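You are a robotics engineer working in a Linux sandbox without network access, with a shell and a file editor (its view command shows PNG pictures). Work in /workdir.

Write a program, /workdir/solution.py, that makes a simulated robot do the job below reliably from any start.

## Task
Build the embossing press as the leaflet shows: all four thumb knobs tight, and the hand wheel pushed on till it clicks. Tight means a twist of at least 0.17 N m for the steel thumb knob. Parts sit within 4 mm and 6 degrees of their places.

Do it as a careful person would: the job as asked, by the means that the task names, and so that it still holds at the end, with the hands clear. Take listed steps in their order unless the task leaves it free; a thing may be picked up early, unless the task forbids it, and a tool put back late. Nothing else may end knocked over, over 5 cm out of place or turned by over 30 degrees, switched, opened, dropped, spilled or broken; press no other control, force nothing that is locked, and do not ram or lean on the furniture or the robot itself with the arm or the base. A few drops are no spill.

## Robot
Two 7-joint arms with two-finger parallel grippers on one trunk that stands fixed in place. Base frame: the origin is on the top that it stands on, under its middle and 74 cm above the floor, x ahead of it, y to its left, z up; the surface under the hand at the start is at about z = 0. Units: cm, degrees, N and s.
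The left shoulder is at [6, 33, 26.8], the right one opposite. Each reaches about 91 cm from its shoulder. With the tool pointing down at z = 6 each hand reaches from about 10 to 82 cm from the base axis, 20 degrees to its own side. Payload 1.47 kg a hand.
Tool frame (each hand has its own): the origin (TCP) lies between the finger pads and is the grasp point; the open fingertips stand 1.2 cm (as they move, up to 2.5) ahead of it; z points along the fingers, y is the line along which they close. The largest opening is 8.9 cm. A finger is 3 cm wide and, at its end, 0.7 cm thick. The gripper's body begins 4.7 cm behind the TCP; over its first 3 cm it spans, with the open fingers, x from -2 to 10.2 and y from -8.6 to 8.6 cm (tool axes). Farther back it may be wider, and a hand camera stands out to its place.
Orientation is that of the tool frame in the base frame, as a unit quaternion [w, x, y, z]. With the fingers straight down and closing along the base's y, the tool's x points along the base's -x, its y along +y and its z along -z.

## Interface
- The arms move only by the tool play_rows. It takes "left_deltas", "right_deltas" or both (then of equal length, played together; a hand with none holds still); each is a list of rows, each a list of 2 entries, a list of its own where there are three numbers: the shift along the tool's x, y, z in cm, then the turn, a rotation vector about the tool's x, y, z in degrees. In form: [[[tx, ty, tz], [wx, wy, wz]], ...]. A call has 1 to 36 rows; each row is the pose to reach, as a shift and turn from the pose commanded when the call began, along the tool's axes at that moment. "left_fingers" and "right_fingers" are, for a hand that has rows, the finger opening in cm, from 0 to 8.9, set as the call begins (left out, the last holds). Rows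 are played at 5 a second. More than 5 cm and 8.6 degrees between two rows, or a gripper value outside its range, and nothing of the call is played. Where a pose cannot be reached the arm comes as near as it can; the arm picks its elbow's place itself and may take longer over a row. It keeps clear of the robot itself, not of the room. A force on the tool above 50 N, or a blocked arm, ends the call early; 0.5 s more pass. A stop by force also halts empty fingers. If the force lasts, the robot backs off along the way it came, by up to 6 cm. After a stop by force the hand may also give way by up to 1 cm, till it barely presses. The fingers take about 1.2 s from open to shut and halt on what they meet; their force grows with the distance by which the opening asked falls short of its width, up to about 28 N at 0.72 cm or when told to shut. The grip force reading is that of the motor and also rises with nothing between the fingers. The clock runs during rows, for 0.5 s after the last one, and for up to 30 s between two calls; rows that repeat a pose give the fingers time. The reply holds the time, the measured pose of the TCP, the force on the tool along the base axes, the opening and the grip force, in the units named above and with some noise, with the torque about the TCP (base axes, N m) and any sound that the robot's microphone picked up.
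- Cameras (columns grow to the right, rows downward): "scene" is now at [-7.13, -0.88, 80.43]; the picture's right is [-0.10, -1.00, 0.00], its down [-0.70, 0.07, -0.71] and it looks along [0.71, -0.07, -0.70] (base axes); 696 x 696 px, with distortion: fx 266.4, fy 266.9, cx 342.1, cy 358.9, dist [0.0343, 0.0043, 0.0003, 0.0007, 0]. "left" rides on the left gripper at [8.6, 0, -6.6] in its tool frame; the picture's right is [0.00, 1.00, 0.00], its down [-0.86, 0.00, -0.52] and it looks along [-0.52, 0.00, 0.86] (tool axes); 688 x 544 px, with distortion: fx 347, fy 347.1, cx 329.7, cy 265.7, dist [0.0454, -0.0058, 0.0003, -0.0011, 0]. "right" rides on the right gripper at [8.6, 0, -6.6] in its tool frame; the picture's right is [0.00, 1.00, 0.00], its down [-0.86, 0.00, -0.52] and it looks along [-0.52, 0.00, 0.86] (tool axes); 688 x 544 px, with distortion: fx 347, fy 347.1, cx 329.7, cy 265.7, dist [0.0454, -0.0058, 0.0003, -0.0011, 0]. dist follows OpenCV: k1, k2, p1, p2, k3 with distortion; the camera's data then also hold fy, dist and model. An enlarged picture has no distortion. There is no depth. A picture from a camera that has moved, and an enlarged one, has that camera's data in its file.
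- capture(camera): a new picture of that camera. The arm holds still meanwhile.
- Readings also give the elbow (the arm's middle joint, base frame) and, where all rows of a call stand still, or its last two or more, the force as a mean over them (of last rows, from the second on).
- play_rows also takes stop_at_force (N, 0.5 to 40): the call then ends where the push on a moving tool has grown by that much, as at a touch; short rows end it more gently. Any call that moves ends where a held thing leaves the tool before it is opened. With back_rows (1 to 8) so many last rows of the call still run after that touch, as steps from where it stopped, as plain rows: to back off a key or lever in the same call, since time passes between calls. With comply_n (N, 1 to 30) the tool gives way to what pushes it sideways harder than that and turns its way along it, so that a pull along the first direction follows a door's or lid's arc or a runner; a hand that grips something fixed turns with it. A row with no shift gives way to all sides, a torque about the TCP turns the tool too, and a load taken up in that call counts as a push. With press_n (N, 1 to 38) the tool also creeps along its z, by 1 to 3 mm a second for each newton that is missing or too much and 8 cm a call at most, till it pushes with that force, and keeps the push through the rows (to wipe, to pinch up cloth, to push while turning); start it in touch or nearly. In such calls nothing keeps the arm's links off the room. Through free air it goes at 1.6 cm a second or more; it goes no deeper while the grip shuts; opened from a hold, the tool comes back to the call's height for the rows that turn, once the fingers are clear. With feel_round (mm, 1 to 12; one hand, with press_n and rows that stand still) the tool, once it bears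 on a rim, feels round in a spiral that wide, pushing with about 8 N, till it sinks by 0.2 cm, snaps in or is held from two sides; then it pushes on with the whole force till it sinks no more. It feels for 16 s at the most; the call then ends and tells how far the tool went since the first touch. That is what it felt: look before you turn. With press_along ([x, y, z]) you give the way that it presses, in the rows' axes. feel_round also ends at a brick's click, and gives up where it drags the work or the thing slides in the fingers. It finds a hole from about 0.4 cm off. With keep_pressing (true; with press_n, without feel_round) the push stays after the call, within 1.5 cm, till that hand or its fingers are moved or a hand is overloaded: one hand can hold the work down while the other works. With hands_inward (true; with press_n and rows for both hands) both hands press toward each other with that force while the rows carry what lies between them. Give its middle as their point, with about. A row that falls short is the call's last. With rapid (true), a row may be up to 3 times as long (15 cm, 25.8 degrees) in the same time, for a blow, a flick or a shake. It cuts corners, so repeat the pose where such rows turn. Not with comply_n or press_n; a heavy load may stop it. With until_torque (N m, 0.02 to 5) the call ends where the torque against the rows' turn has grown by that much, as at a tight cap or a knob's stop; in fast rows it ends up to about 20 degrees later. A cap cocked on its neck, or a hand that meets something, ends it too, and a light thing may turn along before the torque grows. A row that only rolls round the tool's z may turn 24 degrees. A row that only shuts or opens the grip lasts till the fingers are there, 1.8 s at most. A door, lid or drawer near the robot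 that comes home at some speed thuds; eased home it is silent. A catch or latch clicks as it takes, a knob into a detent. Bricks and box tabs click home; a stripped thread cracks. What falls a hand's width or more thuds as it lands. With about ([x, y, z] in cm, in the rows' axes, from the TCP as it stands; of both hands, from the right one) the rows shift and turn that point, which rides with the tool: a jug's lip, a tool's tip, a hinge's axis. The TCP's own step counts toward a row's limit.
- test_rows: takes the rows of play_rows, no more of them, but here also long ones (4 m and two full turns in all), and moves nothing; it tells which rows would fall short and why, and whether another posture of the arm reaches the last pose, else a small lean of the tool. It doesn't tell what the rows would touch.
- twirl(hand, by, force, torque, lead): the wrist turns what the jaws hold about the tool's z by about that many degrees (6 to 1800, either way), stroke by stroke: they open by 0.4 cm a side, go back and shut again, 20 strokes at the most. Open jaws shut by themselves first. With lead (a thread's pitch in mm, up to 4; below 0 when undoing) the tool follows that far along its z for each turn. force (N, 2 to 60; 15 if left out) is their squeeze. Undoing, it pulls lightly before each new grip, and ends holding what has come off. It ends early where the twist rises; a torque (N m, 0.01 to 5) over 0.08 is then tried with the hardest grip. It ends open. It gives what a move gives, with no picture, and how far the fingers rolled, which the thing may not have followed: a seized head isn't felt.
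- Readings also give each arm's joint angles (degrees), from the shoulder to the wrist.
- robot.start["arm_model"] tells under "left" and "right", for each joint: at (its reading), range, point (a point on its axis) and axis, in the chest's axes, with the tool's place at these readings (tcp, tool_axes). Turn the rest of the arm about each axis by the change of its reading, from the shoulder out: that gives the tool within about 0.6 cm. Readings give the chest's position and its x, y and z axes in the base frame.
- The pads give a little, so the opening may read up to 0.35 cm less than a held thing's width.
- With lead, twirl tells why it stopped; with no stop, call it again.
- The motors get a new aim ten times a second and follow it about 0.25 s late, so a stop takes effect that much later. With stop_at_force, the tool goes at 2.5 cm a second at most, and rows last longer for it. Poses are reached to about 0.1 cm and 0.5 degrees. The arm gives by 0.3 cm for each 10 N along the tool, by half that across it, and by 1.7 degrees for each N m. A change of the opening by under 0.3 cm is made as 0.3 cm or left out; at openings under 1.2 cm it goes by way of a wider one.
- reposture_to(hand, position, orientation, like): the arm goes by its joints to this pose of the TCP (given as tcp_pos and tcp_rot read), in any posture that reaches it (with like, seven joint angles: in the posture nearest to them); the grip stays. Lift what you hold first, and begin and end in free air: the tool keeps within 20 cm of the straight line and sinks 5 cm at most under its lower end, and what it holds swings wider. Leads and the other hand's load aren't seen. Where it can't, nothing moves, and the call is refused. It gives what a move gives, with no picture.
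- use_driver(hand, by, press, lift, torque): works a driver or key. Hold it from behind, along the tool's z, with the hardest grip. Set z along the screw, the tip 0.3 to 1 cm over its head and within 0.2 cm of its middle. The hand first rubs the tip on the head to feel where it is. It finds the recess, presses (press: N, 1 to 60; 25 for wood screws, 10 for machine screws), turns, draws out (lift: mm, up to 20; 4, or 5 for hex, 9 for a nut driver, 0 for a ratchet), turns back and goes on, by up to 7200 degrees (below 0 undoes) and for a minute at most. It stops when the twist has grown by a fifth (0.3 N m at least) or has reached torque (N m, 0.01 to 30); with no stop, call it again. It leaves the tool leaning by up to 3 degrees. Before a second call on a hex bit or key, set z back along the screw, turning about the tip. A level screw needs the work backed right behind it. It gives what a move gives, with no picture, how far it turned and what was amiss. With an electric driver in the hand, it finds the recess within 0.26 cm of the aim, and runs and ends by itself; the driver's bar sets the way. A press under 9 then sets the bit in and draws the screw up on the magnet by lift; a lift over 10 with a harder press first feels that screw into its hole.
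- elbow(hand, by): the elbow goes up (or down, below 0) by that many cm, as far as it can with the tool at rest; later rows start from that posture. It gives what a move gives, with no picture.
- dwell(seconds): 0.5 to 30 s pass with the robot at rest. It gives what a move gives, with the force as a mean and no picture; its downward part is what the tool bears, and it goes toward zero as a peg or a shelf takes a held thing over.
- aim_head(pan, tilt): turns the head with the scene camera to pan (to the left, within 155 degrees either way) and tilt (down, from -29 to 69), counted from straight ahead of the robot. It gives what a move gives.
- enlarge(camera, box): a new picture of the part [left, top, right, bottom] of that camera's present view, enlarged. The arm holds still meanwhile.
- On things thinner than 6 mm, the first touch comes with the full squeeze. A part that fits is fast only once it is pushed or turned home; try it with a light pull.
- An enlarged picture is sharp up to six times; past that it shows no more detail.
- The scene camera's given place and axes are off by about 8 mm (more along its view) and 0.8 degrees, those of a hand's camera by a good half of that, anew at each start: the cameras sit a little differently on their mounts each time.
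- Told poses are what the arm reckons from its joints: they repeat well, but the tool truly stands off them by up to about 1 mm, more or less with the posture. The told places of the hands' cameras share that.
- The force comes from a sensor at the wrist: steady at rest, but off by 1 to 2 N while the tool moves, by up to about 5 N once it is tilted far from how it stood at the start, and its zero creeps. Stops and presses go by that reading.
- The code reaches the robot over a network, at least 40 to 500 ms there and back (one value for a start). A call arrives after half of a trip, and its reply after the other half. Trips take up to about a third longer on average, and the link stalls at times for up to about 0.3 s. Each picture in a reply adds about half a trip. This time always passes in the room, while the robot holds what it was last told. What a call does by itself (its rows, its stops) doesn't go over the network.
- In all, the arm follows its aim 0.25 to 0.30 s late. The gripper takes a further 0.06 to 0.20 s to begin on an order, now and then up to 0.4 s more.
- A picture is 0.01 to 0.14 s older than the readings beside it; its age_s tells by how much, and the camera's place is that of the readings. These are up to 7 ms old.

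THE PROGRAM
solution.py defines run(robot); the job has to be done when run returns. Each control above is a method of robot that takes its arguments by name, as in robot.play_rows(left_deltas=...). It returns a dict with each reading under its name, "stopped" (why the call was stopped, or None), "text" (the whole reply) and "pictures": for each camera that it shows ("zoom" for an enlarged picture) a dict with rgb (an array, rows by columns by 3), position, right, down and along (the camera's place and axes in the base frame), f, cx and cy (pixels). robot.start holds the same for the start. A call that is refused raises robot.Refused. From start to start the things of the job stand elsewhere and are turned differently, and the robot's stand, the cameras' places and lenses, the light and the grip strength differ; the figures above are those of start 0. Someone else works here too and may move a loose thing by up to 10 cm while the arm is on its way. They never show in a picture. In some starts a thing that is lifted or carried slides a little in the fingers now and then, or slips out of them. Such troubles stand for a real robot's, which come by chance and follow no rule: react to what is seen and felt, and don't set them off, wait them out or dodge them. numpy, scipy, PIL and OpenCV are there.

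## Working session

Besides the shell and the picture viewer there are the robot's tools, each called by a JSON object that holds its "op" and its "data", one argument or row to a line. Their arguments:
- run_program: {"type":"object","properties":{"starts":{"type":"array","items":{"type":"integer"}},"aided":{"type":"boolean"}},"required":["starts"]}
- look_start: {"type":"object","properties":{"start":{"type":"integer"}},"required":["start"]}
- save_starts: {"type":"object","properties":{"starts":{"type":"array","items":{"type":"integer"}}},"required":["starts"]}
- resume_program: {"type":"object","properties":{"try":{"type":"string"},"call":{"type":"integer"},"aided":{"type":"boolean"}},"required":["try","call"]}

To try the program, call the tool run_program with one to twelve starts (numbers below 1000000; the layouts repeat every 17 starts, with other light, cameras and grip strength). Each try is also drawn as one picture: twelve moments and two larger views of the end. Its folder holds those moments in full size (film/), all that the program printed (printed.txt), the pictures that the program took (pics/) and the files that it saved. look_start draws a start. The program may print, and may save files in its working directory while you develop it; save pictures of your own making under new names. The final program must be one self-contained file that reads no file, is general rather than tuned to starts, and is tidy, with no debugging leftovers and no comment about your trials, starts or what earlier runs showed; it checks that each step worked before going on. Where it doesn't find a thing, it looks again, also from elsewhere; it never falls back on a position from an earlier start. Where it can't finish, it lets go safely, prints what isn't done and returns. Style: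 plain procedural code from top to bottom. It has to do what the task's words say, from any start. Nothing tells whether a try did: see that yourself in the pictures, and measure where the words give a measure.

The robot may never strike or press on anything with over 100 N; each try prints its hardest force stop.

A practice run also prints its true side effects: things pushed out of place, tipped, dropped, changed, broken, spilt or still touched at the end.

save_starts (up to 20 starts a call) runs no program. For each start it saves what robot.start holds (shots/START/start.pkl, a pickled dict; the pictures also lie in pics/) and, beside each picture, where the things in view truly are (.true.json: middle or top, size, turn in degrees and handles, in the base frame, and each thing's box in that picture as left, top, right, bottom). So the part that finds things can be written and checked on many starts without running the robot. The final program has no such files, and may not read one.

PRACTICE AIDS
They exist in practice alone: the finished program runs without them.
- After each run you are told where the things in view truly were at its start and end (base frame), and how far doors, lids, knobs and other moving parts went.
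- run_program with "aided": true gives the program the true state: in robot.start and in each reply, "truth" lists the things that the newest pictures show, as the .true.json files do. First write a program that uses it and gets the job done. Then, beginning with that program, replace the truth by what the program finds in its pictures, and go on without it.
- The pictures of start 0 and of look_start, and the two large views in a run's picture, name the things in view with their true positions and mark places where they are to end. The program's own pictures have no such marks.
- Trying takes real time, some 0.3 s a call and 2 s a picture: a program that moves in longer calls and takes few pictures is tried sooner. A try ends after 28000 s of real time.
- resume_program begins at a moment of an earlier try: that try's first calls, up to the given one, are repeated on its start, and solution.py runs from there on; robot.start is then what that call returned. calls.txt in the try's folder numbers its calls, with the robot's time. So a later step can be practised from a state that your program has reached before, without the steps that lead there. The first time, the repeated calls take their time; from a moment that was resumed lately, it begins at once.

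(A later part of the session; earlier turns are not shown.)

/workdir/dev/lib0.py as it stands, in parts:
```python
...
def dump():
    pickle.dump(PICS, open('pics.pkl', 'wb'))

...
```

View /workdir/v/a.png

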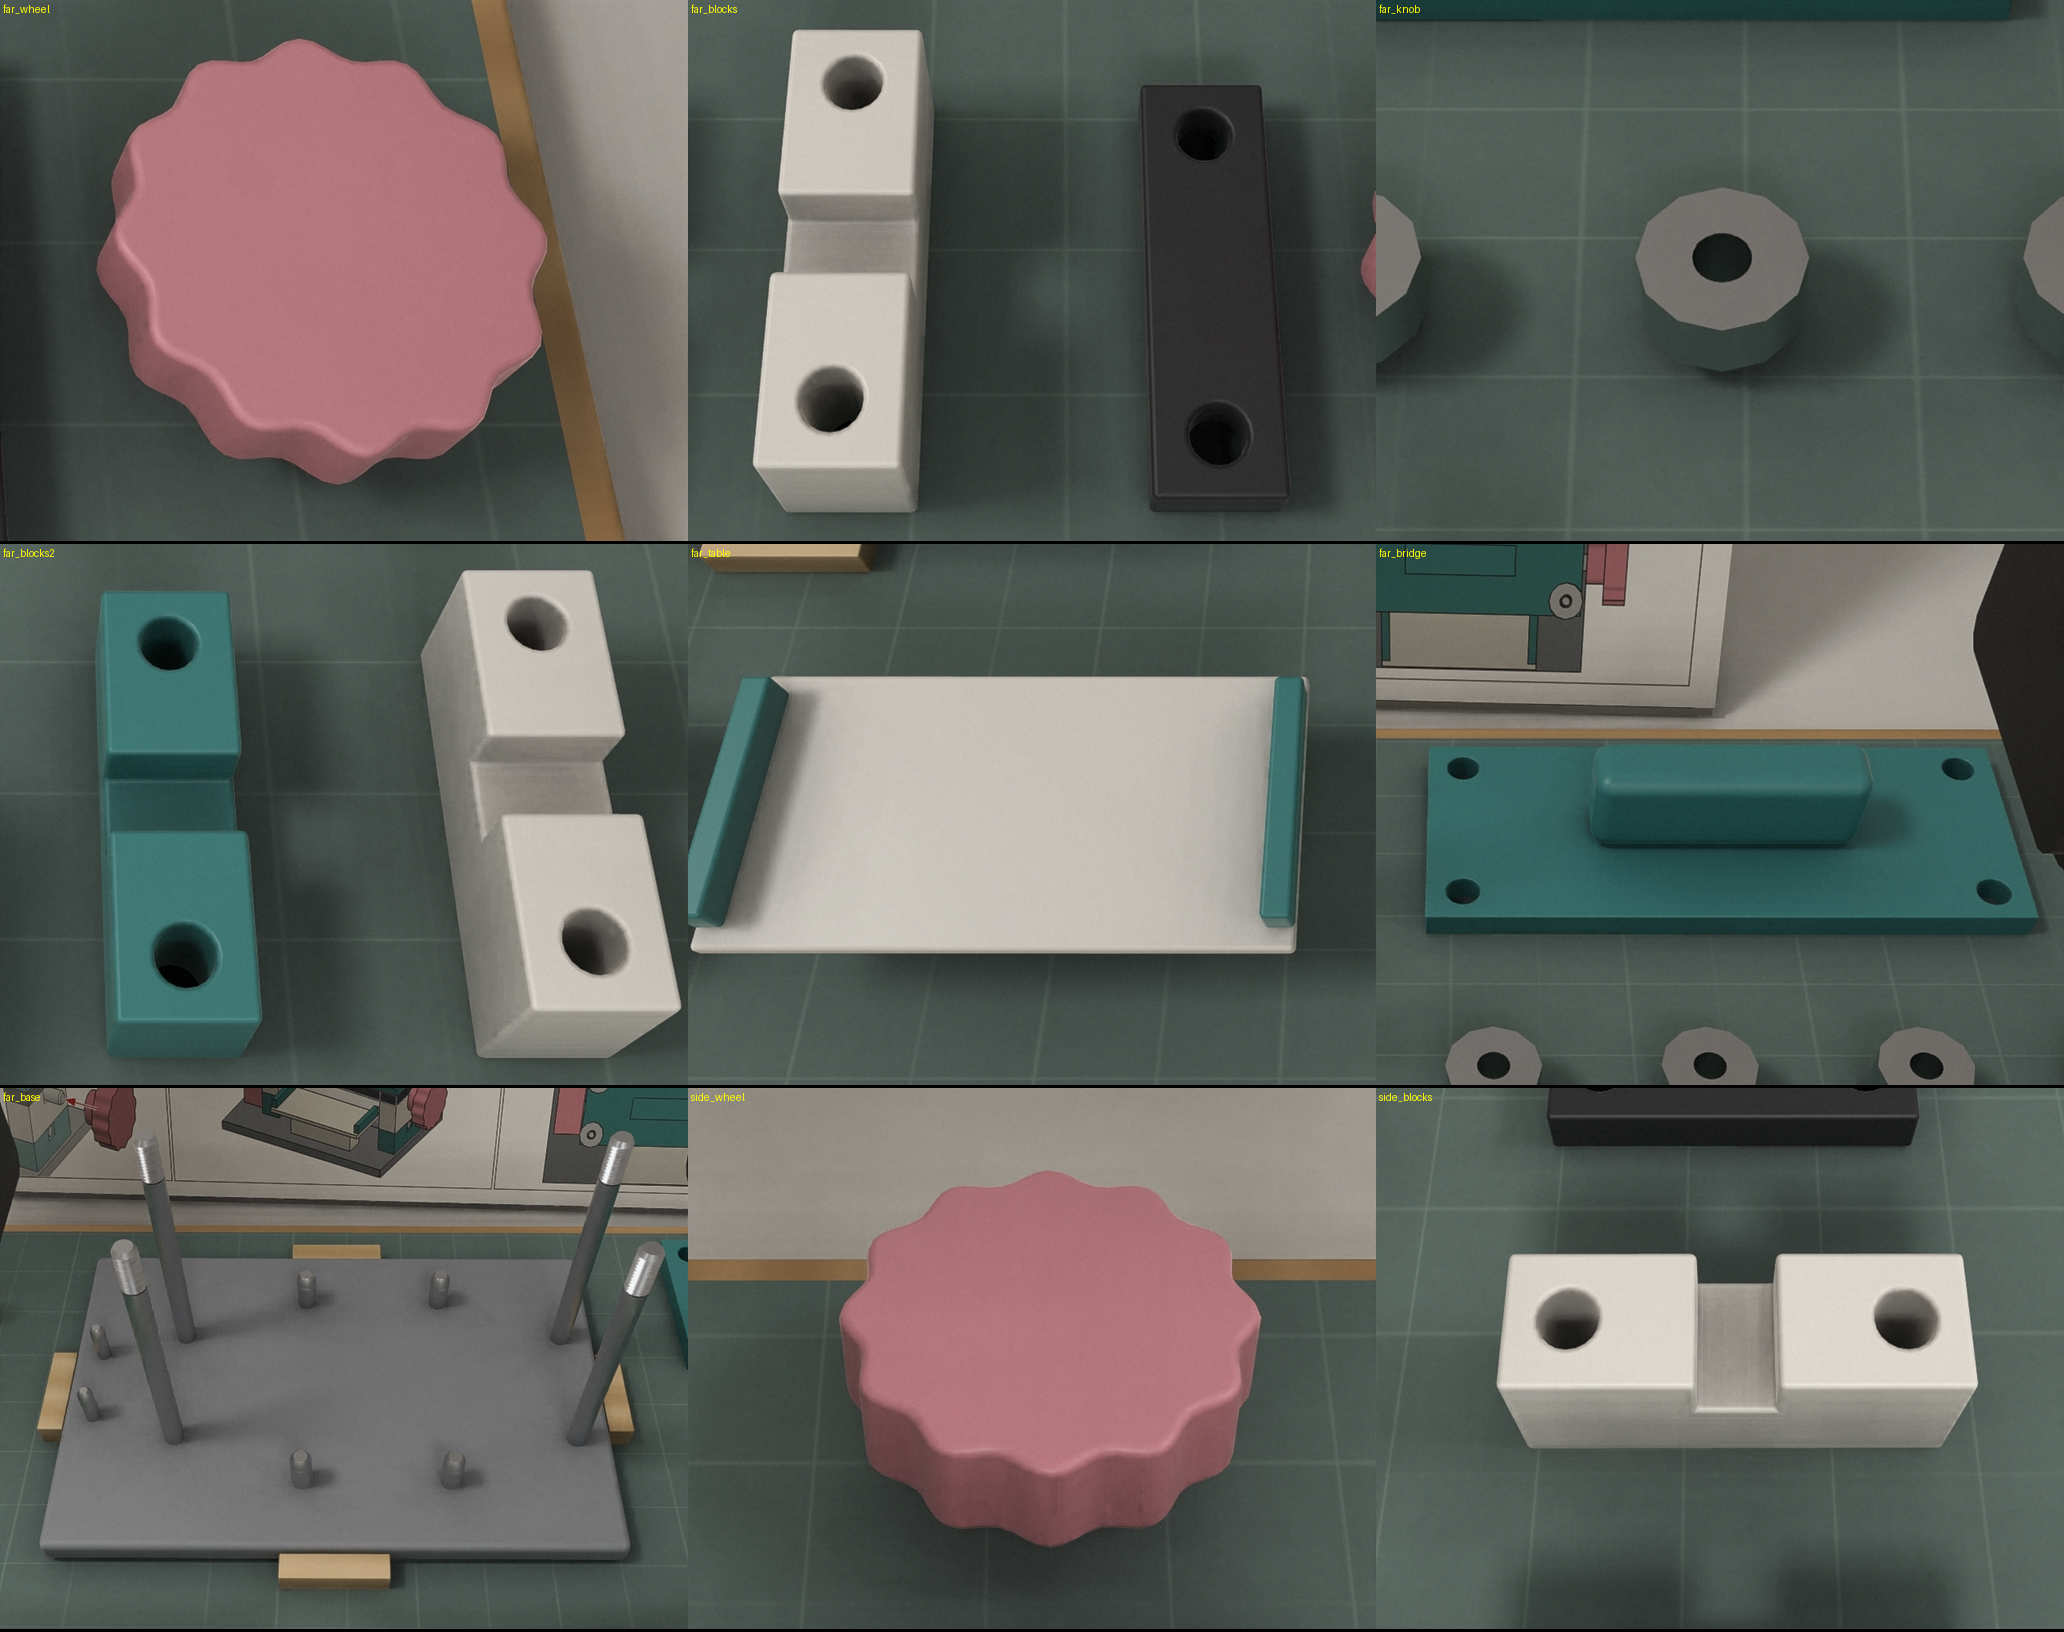

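View /workdir/v/b.png

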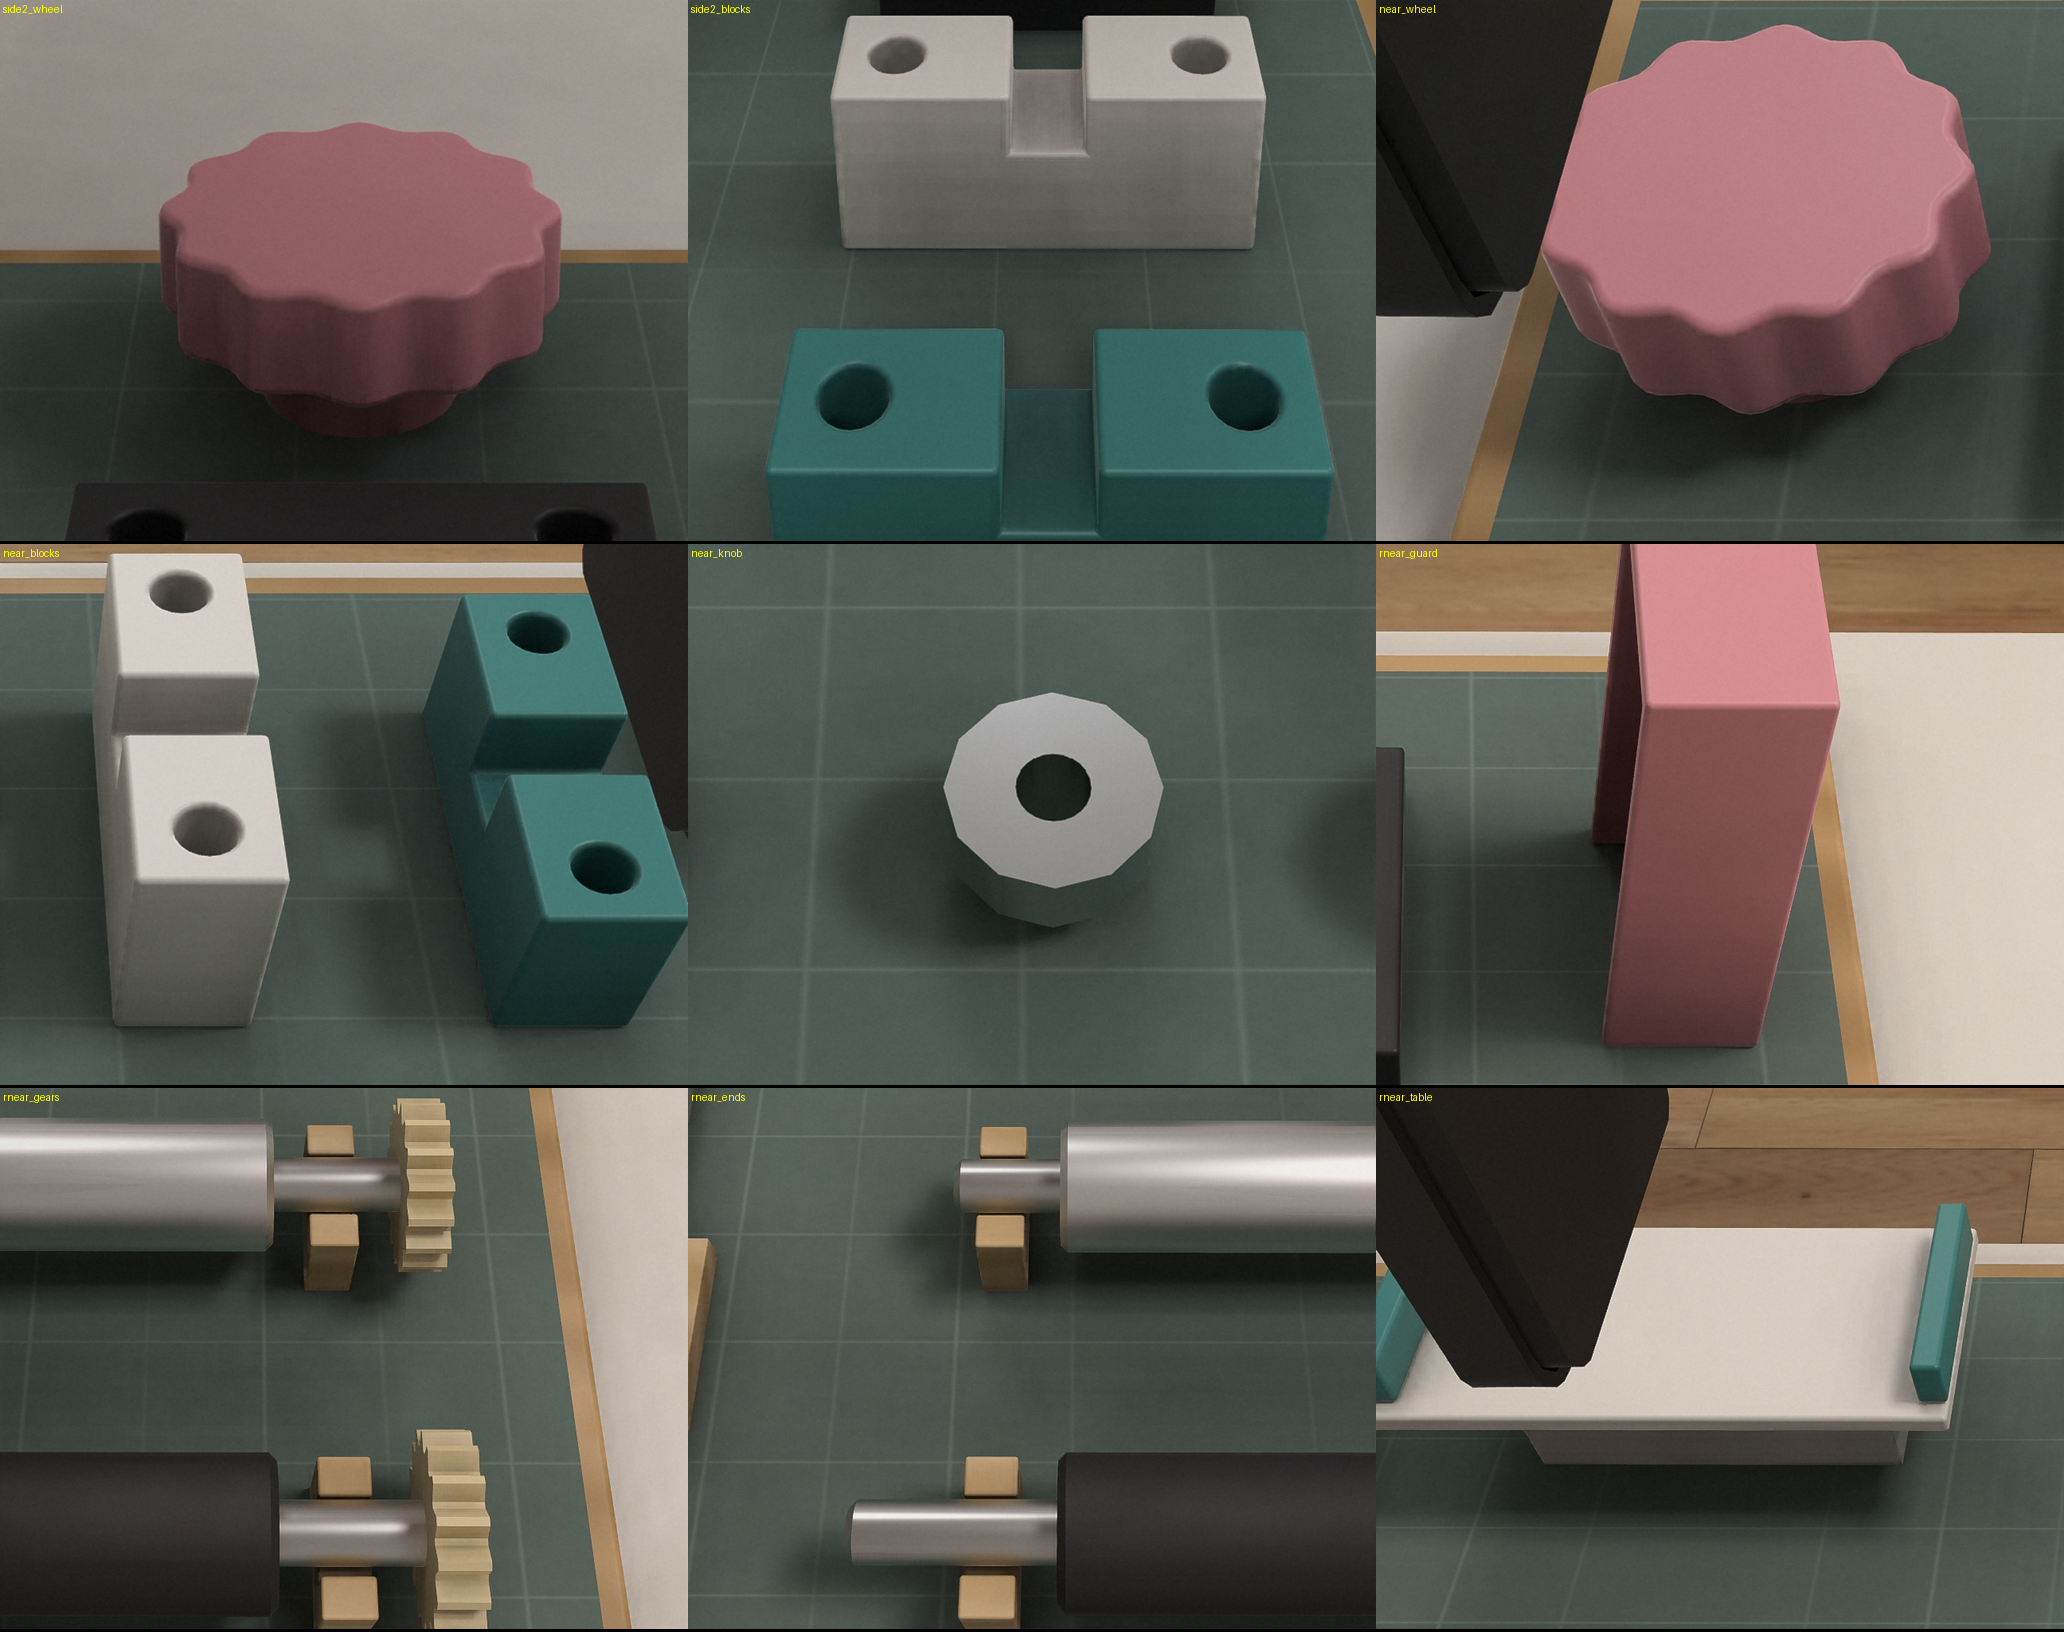

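View /workdir/v/c.png

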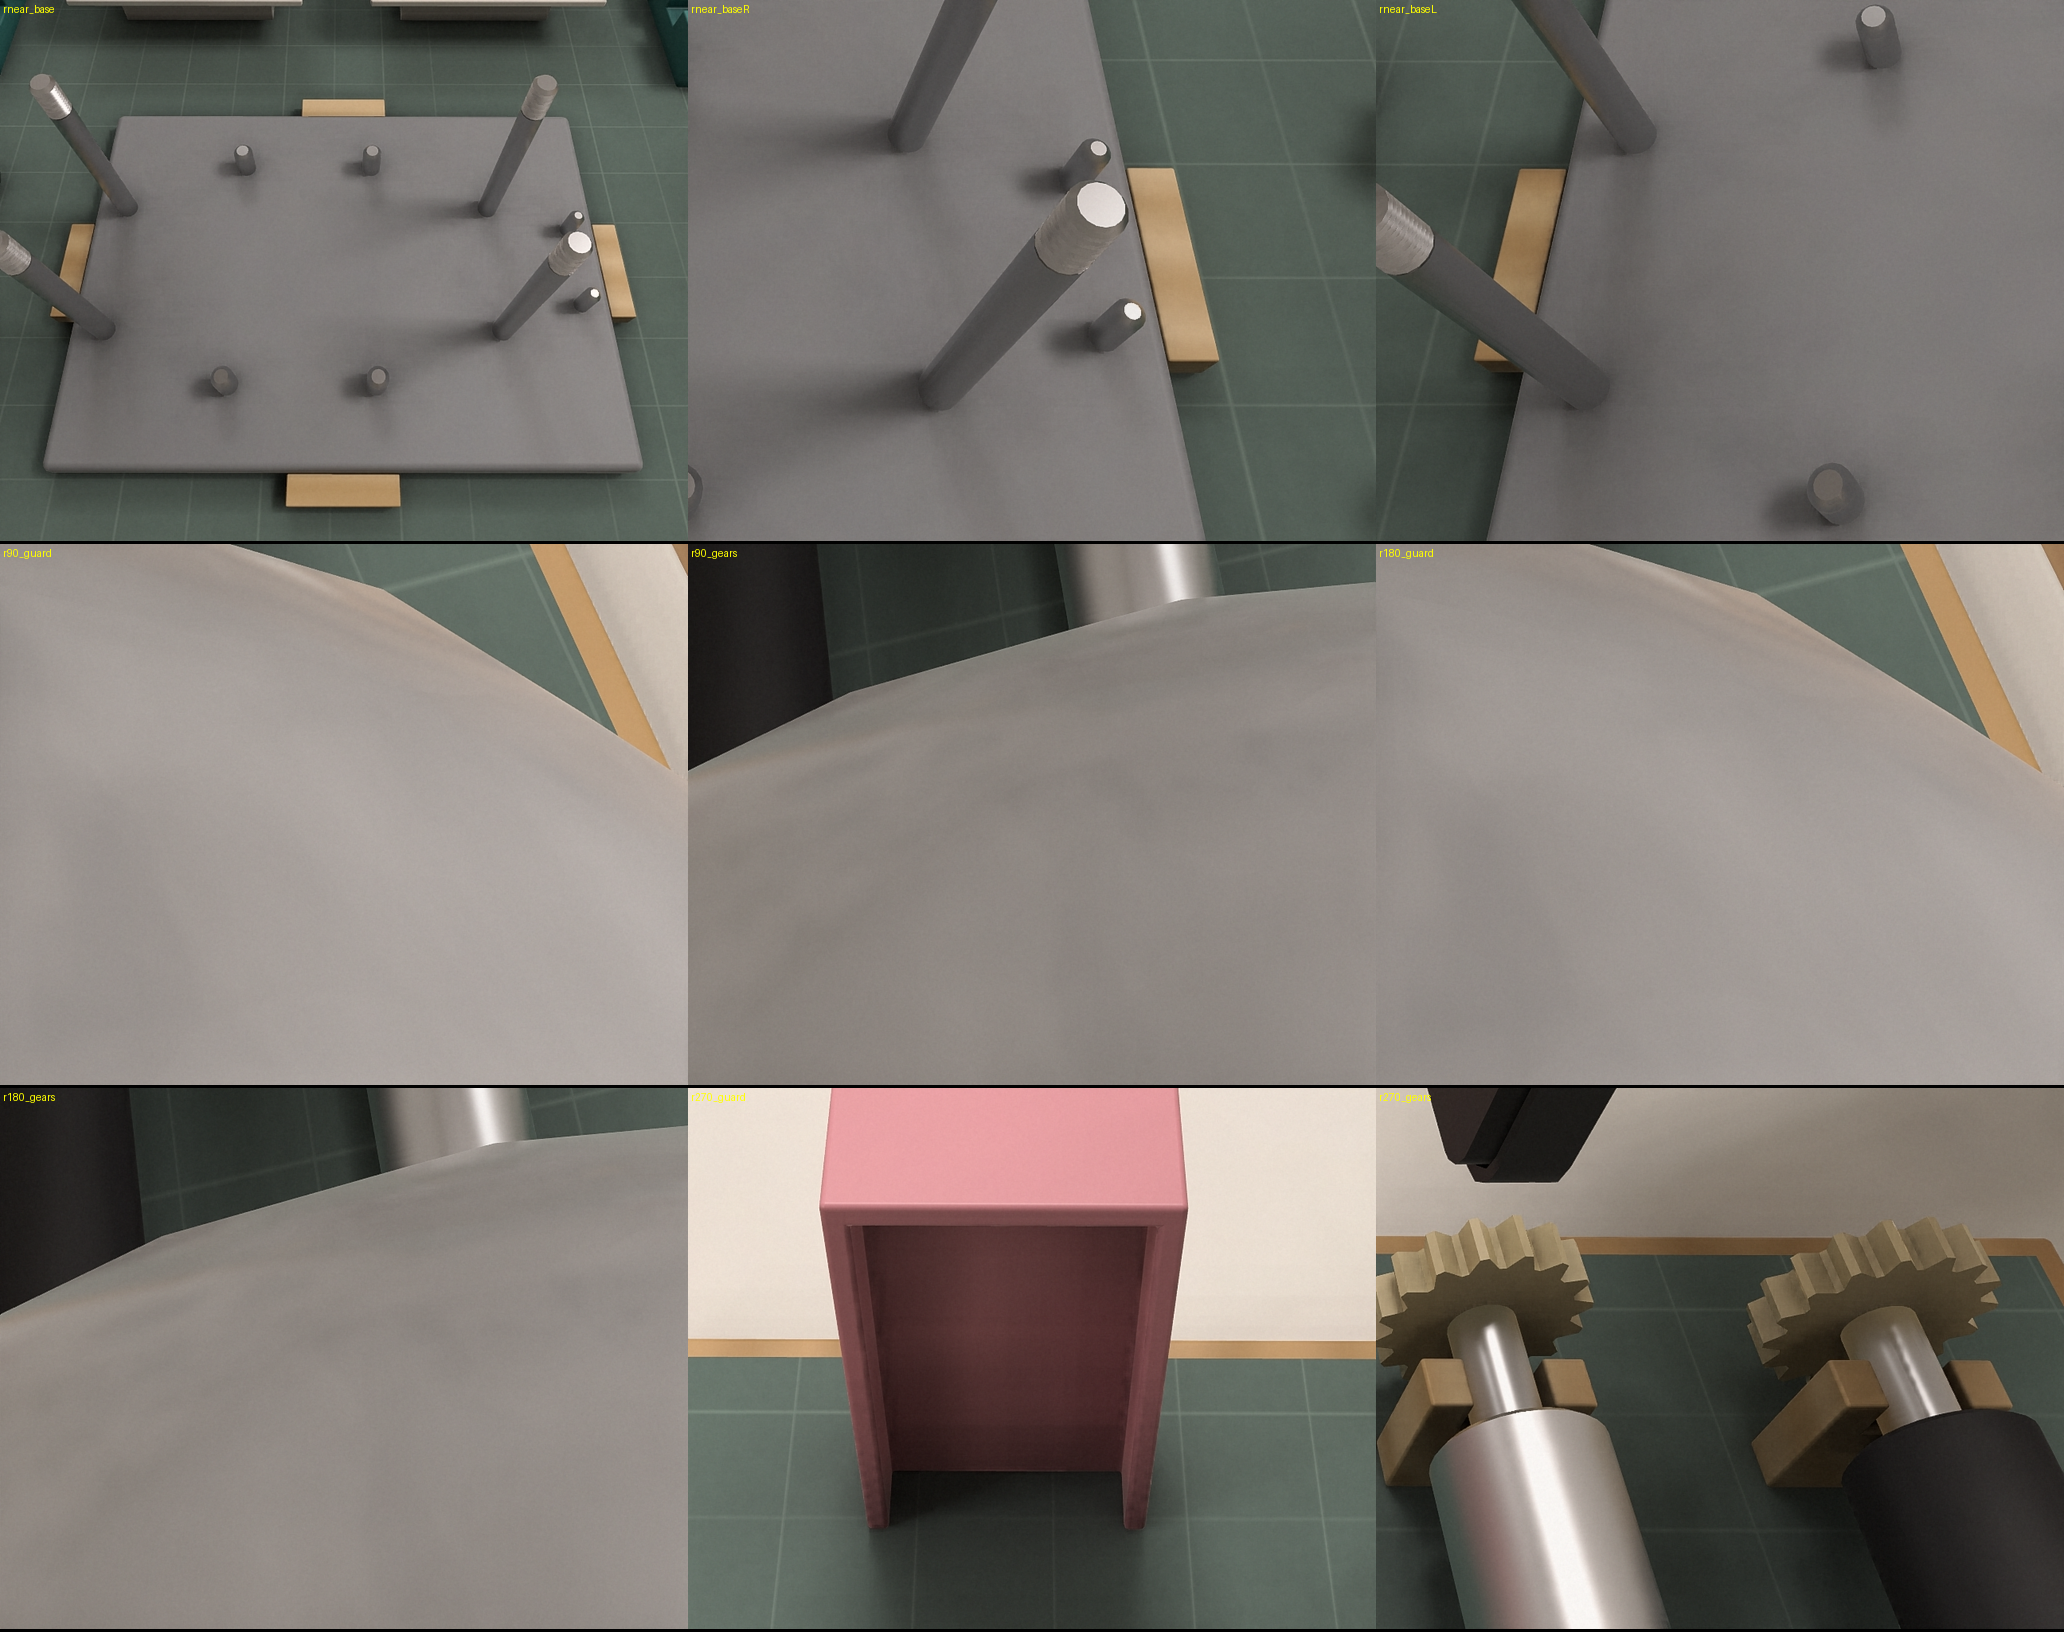

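```bash
cd /workdir/dev; cat > vis.py <<'EOF'
import numpy as np, cv2
from scipy.spatial.transform import Rotation
from scipy.optimize import least_squares

X, Y, Z = np.eye(3)

def turn(axis, degrees):
    return Rotation.from_rotvec(np.asarray(axis, float) * degrees, degrees=True).as_matrix()

def frame(place=(0, 0, 0), axes=np.eye(3)):
    T = np.eye(4)
    T[:3, :3], T[:3, 3] = axes, place
    return T

def nudge(v):
    return frame(v[:3], Rotation.from_rotvec(v[3:], degrees=True).as_matrix())

def apply(T, points):
    return np.asarray(points, float) @ T[:3, :3].T + T[:3, 3]

inv = np.linalg.inv

def box(x0, x1, y0, y1, z0, z1):
    lo, hi = np.array([x0, y0, z0], float), np.array([x1, y1, z1], float)
    return 'box', frame((lo + hi) / 2), abs(hi - lo) / 2

def rod(a, b, radius):
    a, b = np.array(a, float), np.array(b, float)
    half = np.linalg.norm(b - a) / 2
    z = (b - a) / (2 * half)
    x = np.cross(Y, z) if abs(z[1]) < .9 else np.cross(z, Z)
    x /= np.linalg.norm(x)
    return 'rod', frame((a + b) / 2, np.stack([x, np.cross(z, x), z], 1)), np.array([radius, radius, half])

def moved(T, solids):
    return [(kind, T @ F, half) for kind, F, half in solids]

def depth_in(points, solids):
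    best = np.full(len(points), -99.)
    for kind, F, half in solids:
        q = abs((points - F[:3, 3]) @ F[:3, :3])
        d = q - half if kind == 'box' else np.stack([np.hypot(q[:, 0], q[:, 1]) - half[0], q[:, 2] - half[2]], 1)
        best = np.maximum(best, -np.linalg.norm(np.maximum(d, 0), axis=1) - np.minimum(d.max(1), 0))
    return best

def hidden(eye, points, solids, grow=0.):
    out = np.zeros(len(points), bool)
    for kind, F, half in solids:
        half = half + grow
        o, d = (eye - F[:3, 3]) @ F[:3, :3], (points - eye) @ F[:3, :3] + 1e-9
        a, b = (-half - o) / d, (half - o) / d
        near, far = np.minimum(a, b).max(1), np.maximum(a, b).min(1)
        if kind == 'rod':
            A, B = (d[:, :2] ** 2).sum(1), d[:, :2] @ o[:2]
            root = np.sqrt(np.maximum(B * B - A * (o[:2] @ o[:2] - half[0] ** 2), 0))
            near, far = np.maximum(near, (-B - root) / A), np.minimum(far, (-B + root) / A)
        out |= (near < far) & (near < 1) & (far > 0)
    return out

def ring(F, radius, z, step):
    n = max(12, int(2 * np.pi * radius / step))
    a = (np.arange(n) + .5) * 2 * np.pi / n
    out = np.stack([np.cos(a), np.sin(a), 0 * a], 1) @ F[:3, :3].T
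    return F[:3, 3] + radius * out + z * F[:3, 2], np.cross(F[:3, 2], out), out

def shape(solids, holes=(), bevel=.02, step=.25, plain=()):
    rows = []
    for kind, F, half in solids:
        if kind == 'box':
            for k in range(3):
                i, j = (k + 1) % 3, (k + 2) % 3
                n = max(1, int((2 * half[k] - .2) / step))
                along = ((np.arange(n) + .5) / n * 2 - 1) * (half[k] - .1)
                for si in (-1, 1):
                    for sj in (-1, 1):
                        a, b = si * F[:3, i], sj * F[:3, j]
                        rows += [(F[:3, 3] + a * half[i] + b * half[j] + t * F[:3, k], F[:3, k], a, b) for t in along]
        else:
            for s in (-1, 1):
                rows += [(p, t, o, s * F[:3, 2]) for p, t, o in zip(*ring(F, half[0], s * half[2], step))]
    P, T, A, B = np.array(rows).transpose(1, 0, 2)
    every = list(solids) + list(plain)
    keep = (depth_in(P + .02 * (A - B), every) < 0) & (depth_in(P + .02 * (B - A), every) < 0)
    P, T, inner = P[keep], T[keep], (P - bevel * (A + B) / 2 ** .5)[keep]
    for x, y, z, radius in holes:
        p, t, _ = ring(frame((x, y, 0)), radius, z, step * .6)
        P, T, inner = np.vstack([P, p]), np.vstack([T, t]), np.vstack([inner, p])
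    return dict(solids=every, probe=P, point=inner, tangent=T, rods=[s for s in solids if s[0] == 'rod'], step=step)

def outline(model, eye):
    probe, point, tangent = [model['probe']], [model['point']], [model['tangent']]
    for _, F, half in model['rods']:
        o = (eye - F[:3, 3]) @ F[:3, :3]
        far = np.hypot(o[0], o[1])
        if far > half[0] * 1.5:
            n = max(1, int(2 * half[2] / model['step']))
            z = ((np.arange(n) + .5) / n * 2 - 1) * half[2]
            for s in (-1, 1):
                a = np.arctan2(o[1], o[0]) + s * np.arccos(half[0] / far)
                p = apply(F, np.stack([0 * z + half[0] * np.cos(a), 0 * z + half[0] * np.sin(a), z], 1))
                probe.append(p), point.append(p), tangent.append(np.tile(F[:3, 2], (n, 1)))
    probe, point, tangent = map(np.vstack, (probe, point, tangent))
    seen = ~hidden(eye, probe, model['solids'], -.01)
    return point[seen], tangent[seen]

def make_view(picture):
    rgb = cv2.GaussianBlur(np.sqrt(picture['rgb'].astype(np.float32)) * 16, (0, 0), .8)
    axes = Rotation.from_matrix(np.stack([picture['right'], picture['down'], picture['along']], 1)).as_matrix()
    return dict(image=rgb, rgb=picture['rgb'], told=frame(picture['position'], axes), dist=picture.get('dist', np.zeros(5)),
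                focal=np.array([picture['f'], picture.get('fy', picture['f'])]), centre=np.array([picture['cx'], picture['cy']]))

def pixels(view, q):
    x, y = q[:, 0] / np.maximum(q[:, 2], .1), q[:, 1] / np.maximum(q[:, 2], .1)
    k1, k2, p1, p2, k3 = view['dist']
    r2 = np.minimum(x * x + y * y, 3.)
    g = 1 + r2 * (k1 + r2 * (k2 + r2 * k3))
    return np.stack([x * g + 2 * p1 * x * y + p2 * (r2 + 2 * x * x),
                     y * g + p1 * (r2 + 2 * y * y) + 2 * p2 * x * y], 1) * view['focal'] + view['centre']

def sample(image, uv):
    uv = uv.astype(np.float32)
    flat = uv.reshape(len(uv), -1, 2)
    return cv2.remap(image, flat[..., 0], flat[..., 1], cv2.INTER_LINEAR, borderMode=cv2.BORDER_REPLICATE).reshape(uv.shape[:-1] + image.shape[2:])

def match_edges(view, cam, model, T, reach, cover=()):
    """cam, T: frames of camera and thing; reach in cm."""
    point, tangent = outline(model, apply(inv(T), cam[:3, 3]))
    M = inv(cam) @ T
    q = apply(M, point)
    uv = pixels(view, q)
    h, w = view['image'].shape[:2]
    ok = (q[:, 2] > 1) & (uv > 4).all(1) & (uv < [w - 5, h - 5]).all(1)
    if len(cover):
        ok &= ~hidden(cam[:3, 3], apply(T, point), cover, 0.)
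    if ok.sum() < 3:
        return None
    point, q, uv, tangent = point[ok], q[ok], uv[ok], tangent[ok]
    t = pixels(view, apply(M, point + .01 * tangent)) - uv
    t /= np.linalg.norm(t, axis=1)[:, None] + 1e-12
    n = t[:, ::-1] * [1, -1]
    scale = view['focal'][0] / q[:, 2]
    span = max(2., reach * np.median(scale))
    s = np.arange(-np.ceil(span) - 2, np.ceil(span) + 2.1, .5)
    grid = uv[:, None, None] + s[None, :, None, None] * n[:, None, None] + np.array([-1.5, 0, 1.5])[None, None, :, None] * t[:, None, None]
    c = sample(view['image'], grid)
    across = np.linalg.norm(c[:, 2:].mean(2) - c[:, :-2].mean(2), axis=2)
    lengthwise = np.linalg.norm(c[:, 1:-1, 2] - c[:, 1:-1, 0], axis=2) / 3
    s = s[1:-1]
    peak = np.zeros_like(across, bool)
    peak[:, 1:-1] = (across[:, 1:-1] >= across[:, :-2]) & (across[:, 1:-1] > across[:, 2:])
    merit = peak * (across > 2.5) * (across > 2 * lengthwise) * (abs(s) <= span) * np.sqrt(np.minimum(across, 40)) * np.exp(-.7 * (s / span) ** 2)
    k = merit.argmax(1).clip(1, len(s) - 2)
    i = np.arange(len(k))
    a, b, c = across[i, k - 1], across[i, k], across[i, k + 1]
    off = s[k] + .25 * (a - c) / np.minimum(a - 2 * b + c, -1e-6)
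    found = merit[i, k] > 0
    return dict(point=point[found], at=(uv + off[:, None] * n)[found], normal=n[found], scale=scale[found], count=len(point), strength=b[found])

def misfit(view, cam, T, m):
    return ((pixels(view, apply(inv(cam) @ T, m['point'])) - m['at']) * m['normal']).sum(1) / m['scale']

def draw(view, cam, items, up=1, cover=()):
    im = cv2.resize(np.ascontiguousarray(view['rgb']), None, fx=up, fy=up, interpolation=cv2.INTER_CUBIC)
    for model, T in items:
        p, t = outline(model, apply(inv(T), cam[:3, 3]))
        if len(cover):
            k = ~hidden(cam[:3, 3], apply(T, p), cover); p, t = p[k], t[k]
        q = apply(inv(cam) @ T, p)
        for u in (pixels(view, q[q[:, 2] > 1]) + .5) * up - .5:
            if abs(u).max() < 5000:
                cv2.circle(im, (int(round(u[0] * 16)), int(round(u[1] * 16))), 16, (255, 255, 0), -1, cv2.LINE_AA, 4)
    return im
EOF
cat > m1.py <<'EOF'
from vis import *
import pickle
P=pickle.load(open('/workdir/runs/005_start0/pics.pkl','rb'))
def block(h,nd,nw=1.3,hr=.5,hx=2.6):
    s=[box(-3.6,3.6,-1.1,1.1,0,h-nd)]
    if nd: s+=[box(-3.6,-nw/2,-1.1,1.1,h-nd,h),box(nw/2,3.6,-1.1,1.1,h-nd,h)]
    return shape(s,[(hx,0,h,hr),(-hx,0,h,hr)])
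lower,tall,press=block(2.6,1.2),block(3.4,1.2),block(1.2,0)
bridge=shape([box(-3.6,3.6,-8.9,8.9,0,.8)],plain=[box(-1.1,1.1,-4,4,.8,3.4)])
table=shape([box(-2.8,2.8,-5.8,5.8,3.1,3.5)])
guard=shape([box(-2.6,2.6,-1.4,1.4,0,8)])
knob=shape([rod((0,0,.7),(0,0,1.7),1.22)],[(0,0,1.7,.42)],bevel=0)
items=[(lower,frame((55,20.5,1.5))),(tall,frame((55,26.5,1.5))),(press,frame((55,32.5,1.5))),(lower,frame((55,-16.5,1.5))),(tall,frame((55,-22.5,1.5))),(press,frame((55,-28.5,1.5))),(bridge,frame((36,25.5,1.5))),(guard,frame((55,-34.5,1.5)))]+[(knob,frame((45.5,18.5+5.6*i,1.5))) for i in range(4)]
def calib(P,hand,items,verbose=True):
    V=[];cur=None
    for p in P:
        if p[1]!='zoom': cur=p[1]
        if cur==hand and not p[0].startswith(('leaf','r90','r180')):
            v=make_view(p[2]); v['name']=p[0]; V.append(v)
    d=np.zeros(6); e=np.zeros((len(V),3))
    for reach in (.8,.6,.4,.3,.2,.1,.1):
        ms=[(v,T,match_edges(v,v['told']@nudge(d),mo,T,reach)) for v in V for mo,T in items]
        ms=[m for m in ms if m[2] is not None and len(m[2]['point'])>5]
        f=lambda x: np.concatenate([misfit(v,v['told']@nudge(x),T,m) for v,T,m in ms])
        s=least_squares(f,d,loss='cauchy',f_scale=reach/4); d=s.x
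        if verbose: print(hand,reach,d.round(3),np.median(abs(s.fun)).round(4),len(s.fun))
    return d,V
if __name__=='__main__':
    out={}
    for h in ('left','right'):
        d,V=calib(P,h,items); out[h]=d
        for v in V:
            cam=v['told']@nudge(d)
            ms=[(T,match_edges(v,cam,mo,T,.15)) for mo,T in items]; ms=[m for m in ms if m[1] is not None and len(m[1]['point'])>5]
            if ms and len(v['dist']) and v['dist'][0]:
                s=least_squares(lambda x:np.concatenate([misfit(v,frame(x)@cam,T,m) for T,m in ms]),np.zeros(3),loss='cauchy',f_scale=.03)
                print(v['name'],s.x.round(3),np.median(abs(s.fun)).round(3))
    pickle.dump(out,open('cal005.pkl','wb'))
EOF
time python3 m1.py
```

```text
left 0.8 [ 0.39  -0.027  0.227 -0.046 -0.428 -0.002] 0.0601 8175
left 0.6 [ 0.415 -0.052  0.24  -0.107 -0.453 -0.003] 0.0494 8272
left 0.4 [ 0.413 -0.04   0.231 -0.099 -0.451  0.005] 0.0449 8169
left 0.3 [ 0.411 -0.033  0.226 -0.091 -0.45   0.007] 0.0427 8036
left 0.2 [ 0.408 -0.019  0.218 -0.071 -0.447  0.006] 0.0392 7744
left 0.1 [ 0.406 -0.013  0.21  -0.066 -0.443  0.015] 0.0349 7304
left 0.1 [ 0.405 -0.012  0.208 -0.066 -0.443  0.014] 0.0347 7270
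farA [-0.018  0.06   0.016] 0.029
farB [-0.029  0.025 -0.026] 0.026
farC [-0.015  0.015 -0.028] 0.028
side [-0.048 -0.013  0.035] 0.022
side2 [-0.036  0.022  0.008] 0.032
near [-0.102  0.065 -0.114] 0.039
right 0.8 [-0.361 -0.048 -0.009  0.133  0.019  0.005] 0.0483 3393
right 0.6 [-0.377 -0.049 -0.01   0.126  0.018  0.004] 0.0351 3619
right 0.4 [-0.381 -0.053 -0.006  0.116  0.022 -0.   ] 0.0325 3587
right 0.3 [-0.383 -0.053 -0.005  0.117  0.024  0.   ] 0.0325 3567
right 0.2 [-0.384 -0.046 -0.003  0.127  0.026 -0.003] 0.0316 3510
right 0.1 [-0.385 -0.037  0.     0.143  0.027 -0.008] 0.0313 3488
right 0.1 [-0.385 -0.037  0.001  0.142  0.028 -0.01 ] 0.0314 3487
rnearA [-0.047 -0.006  0.003] 0.028
rnearB [-0.086  0.027  0.072] 0.038
rnearC [-0.013  0.001  0.015] 0.027
r270 [ 0.006 -0.033 -0.039] 0.019
real	0m4.864s
user	0m6.544s
sys	0m0.312s
```

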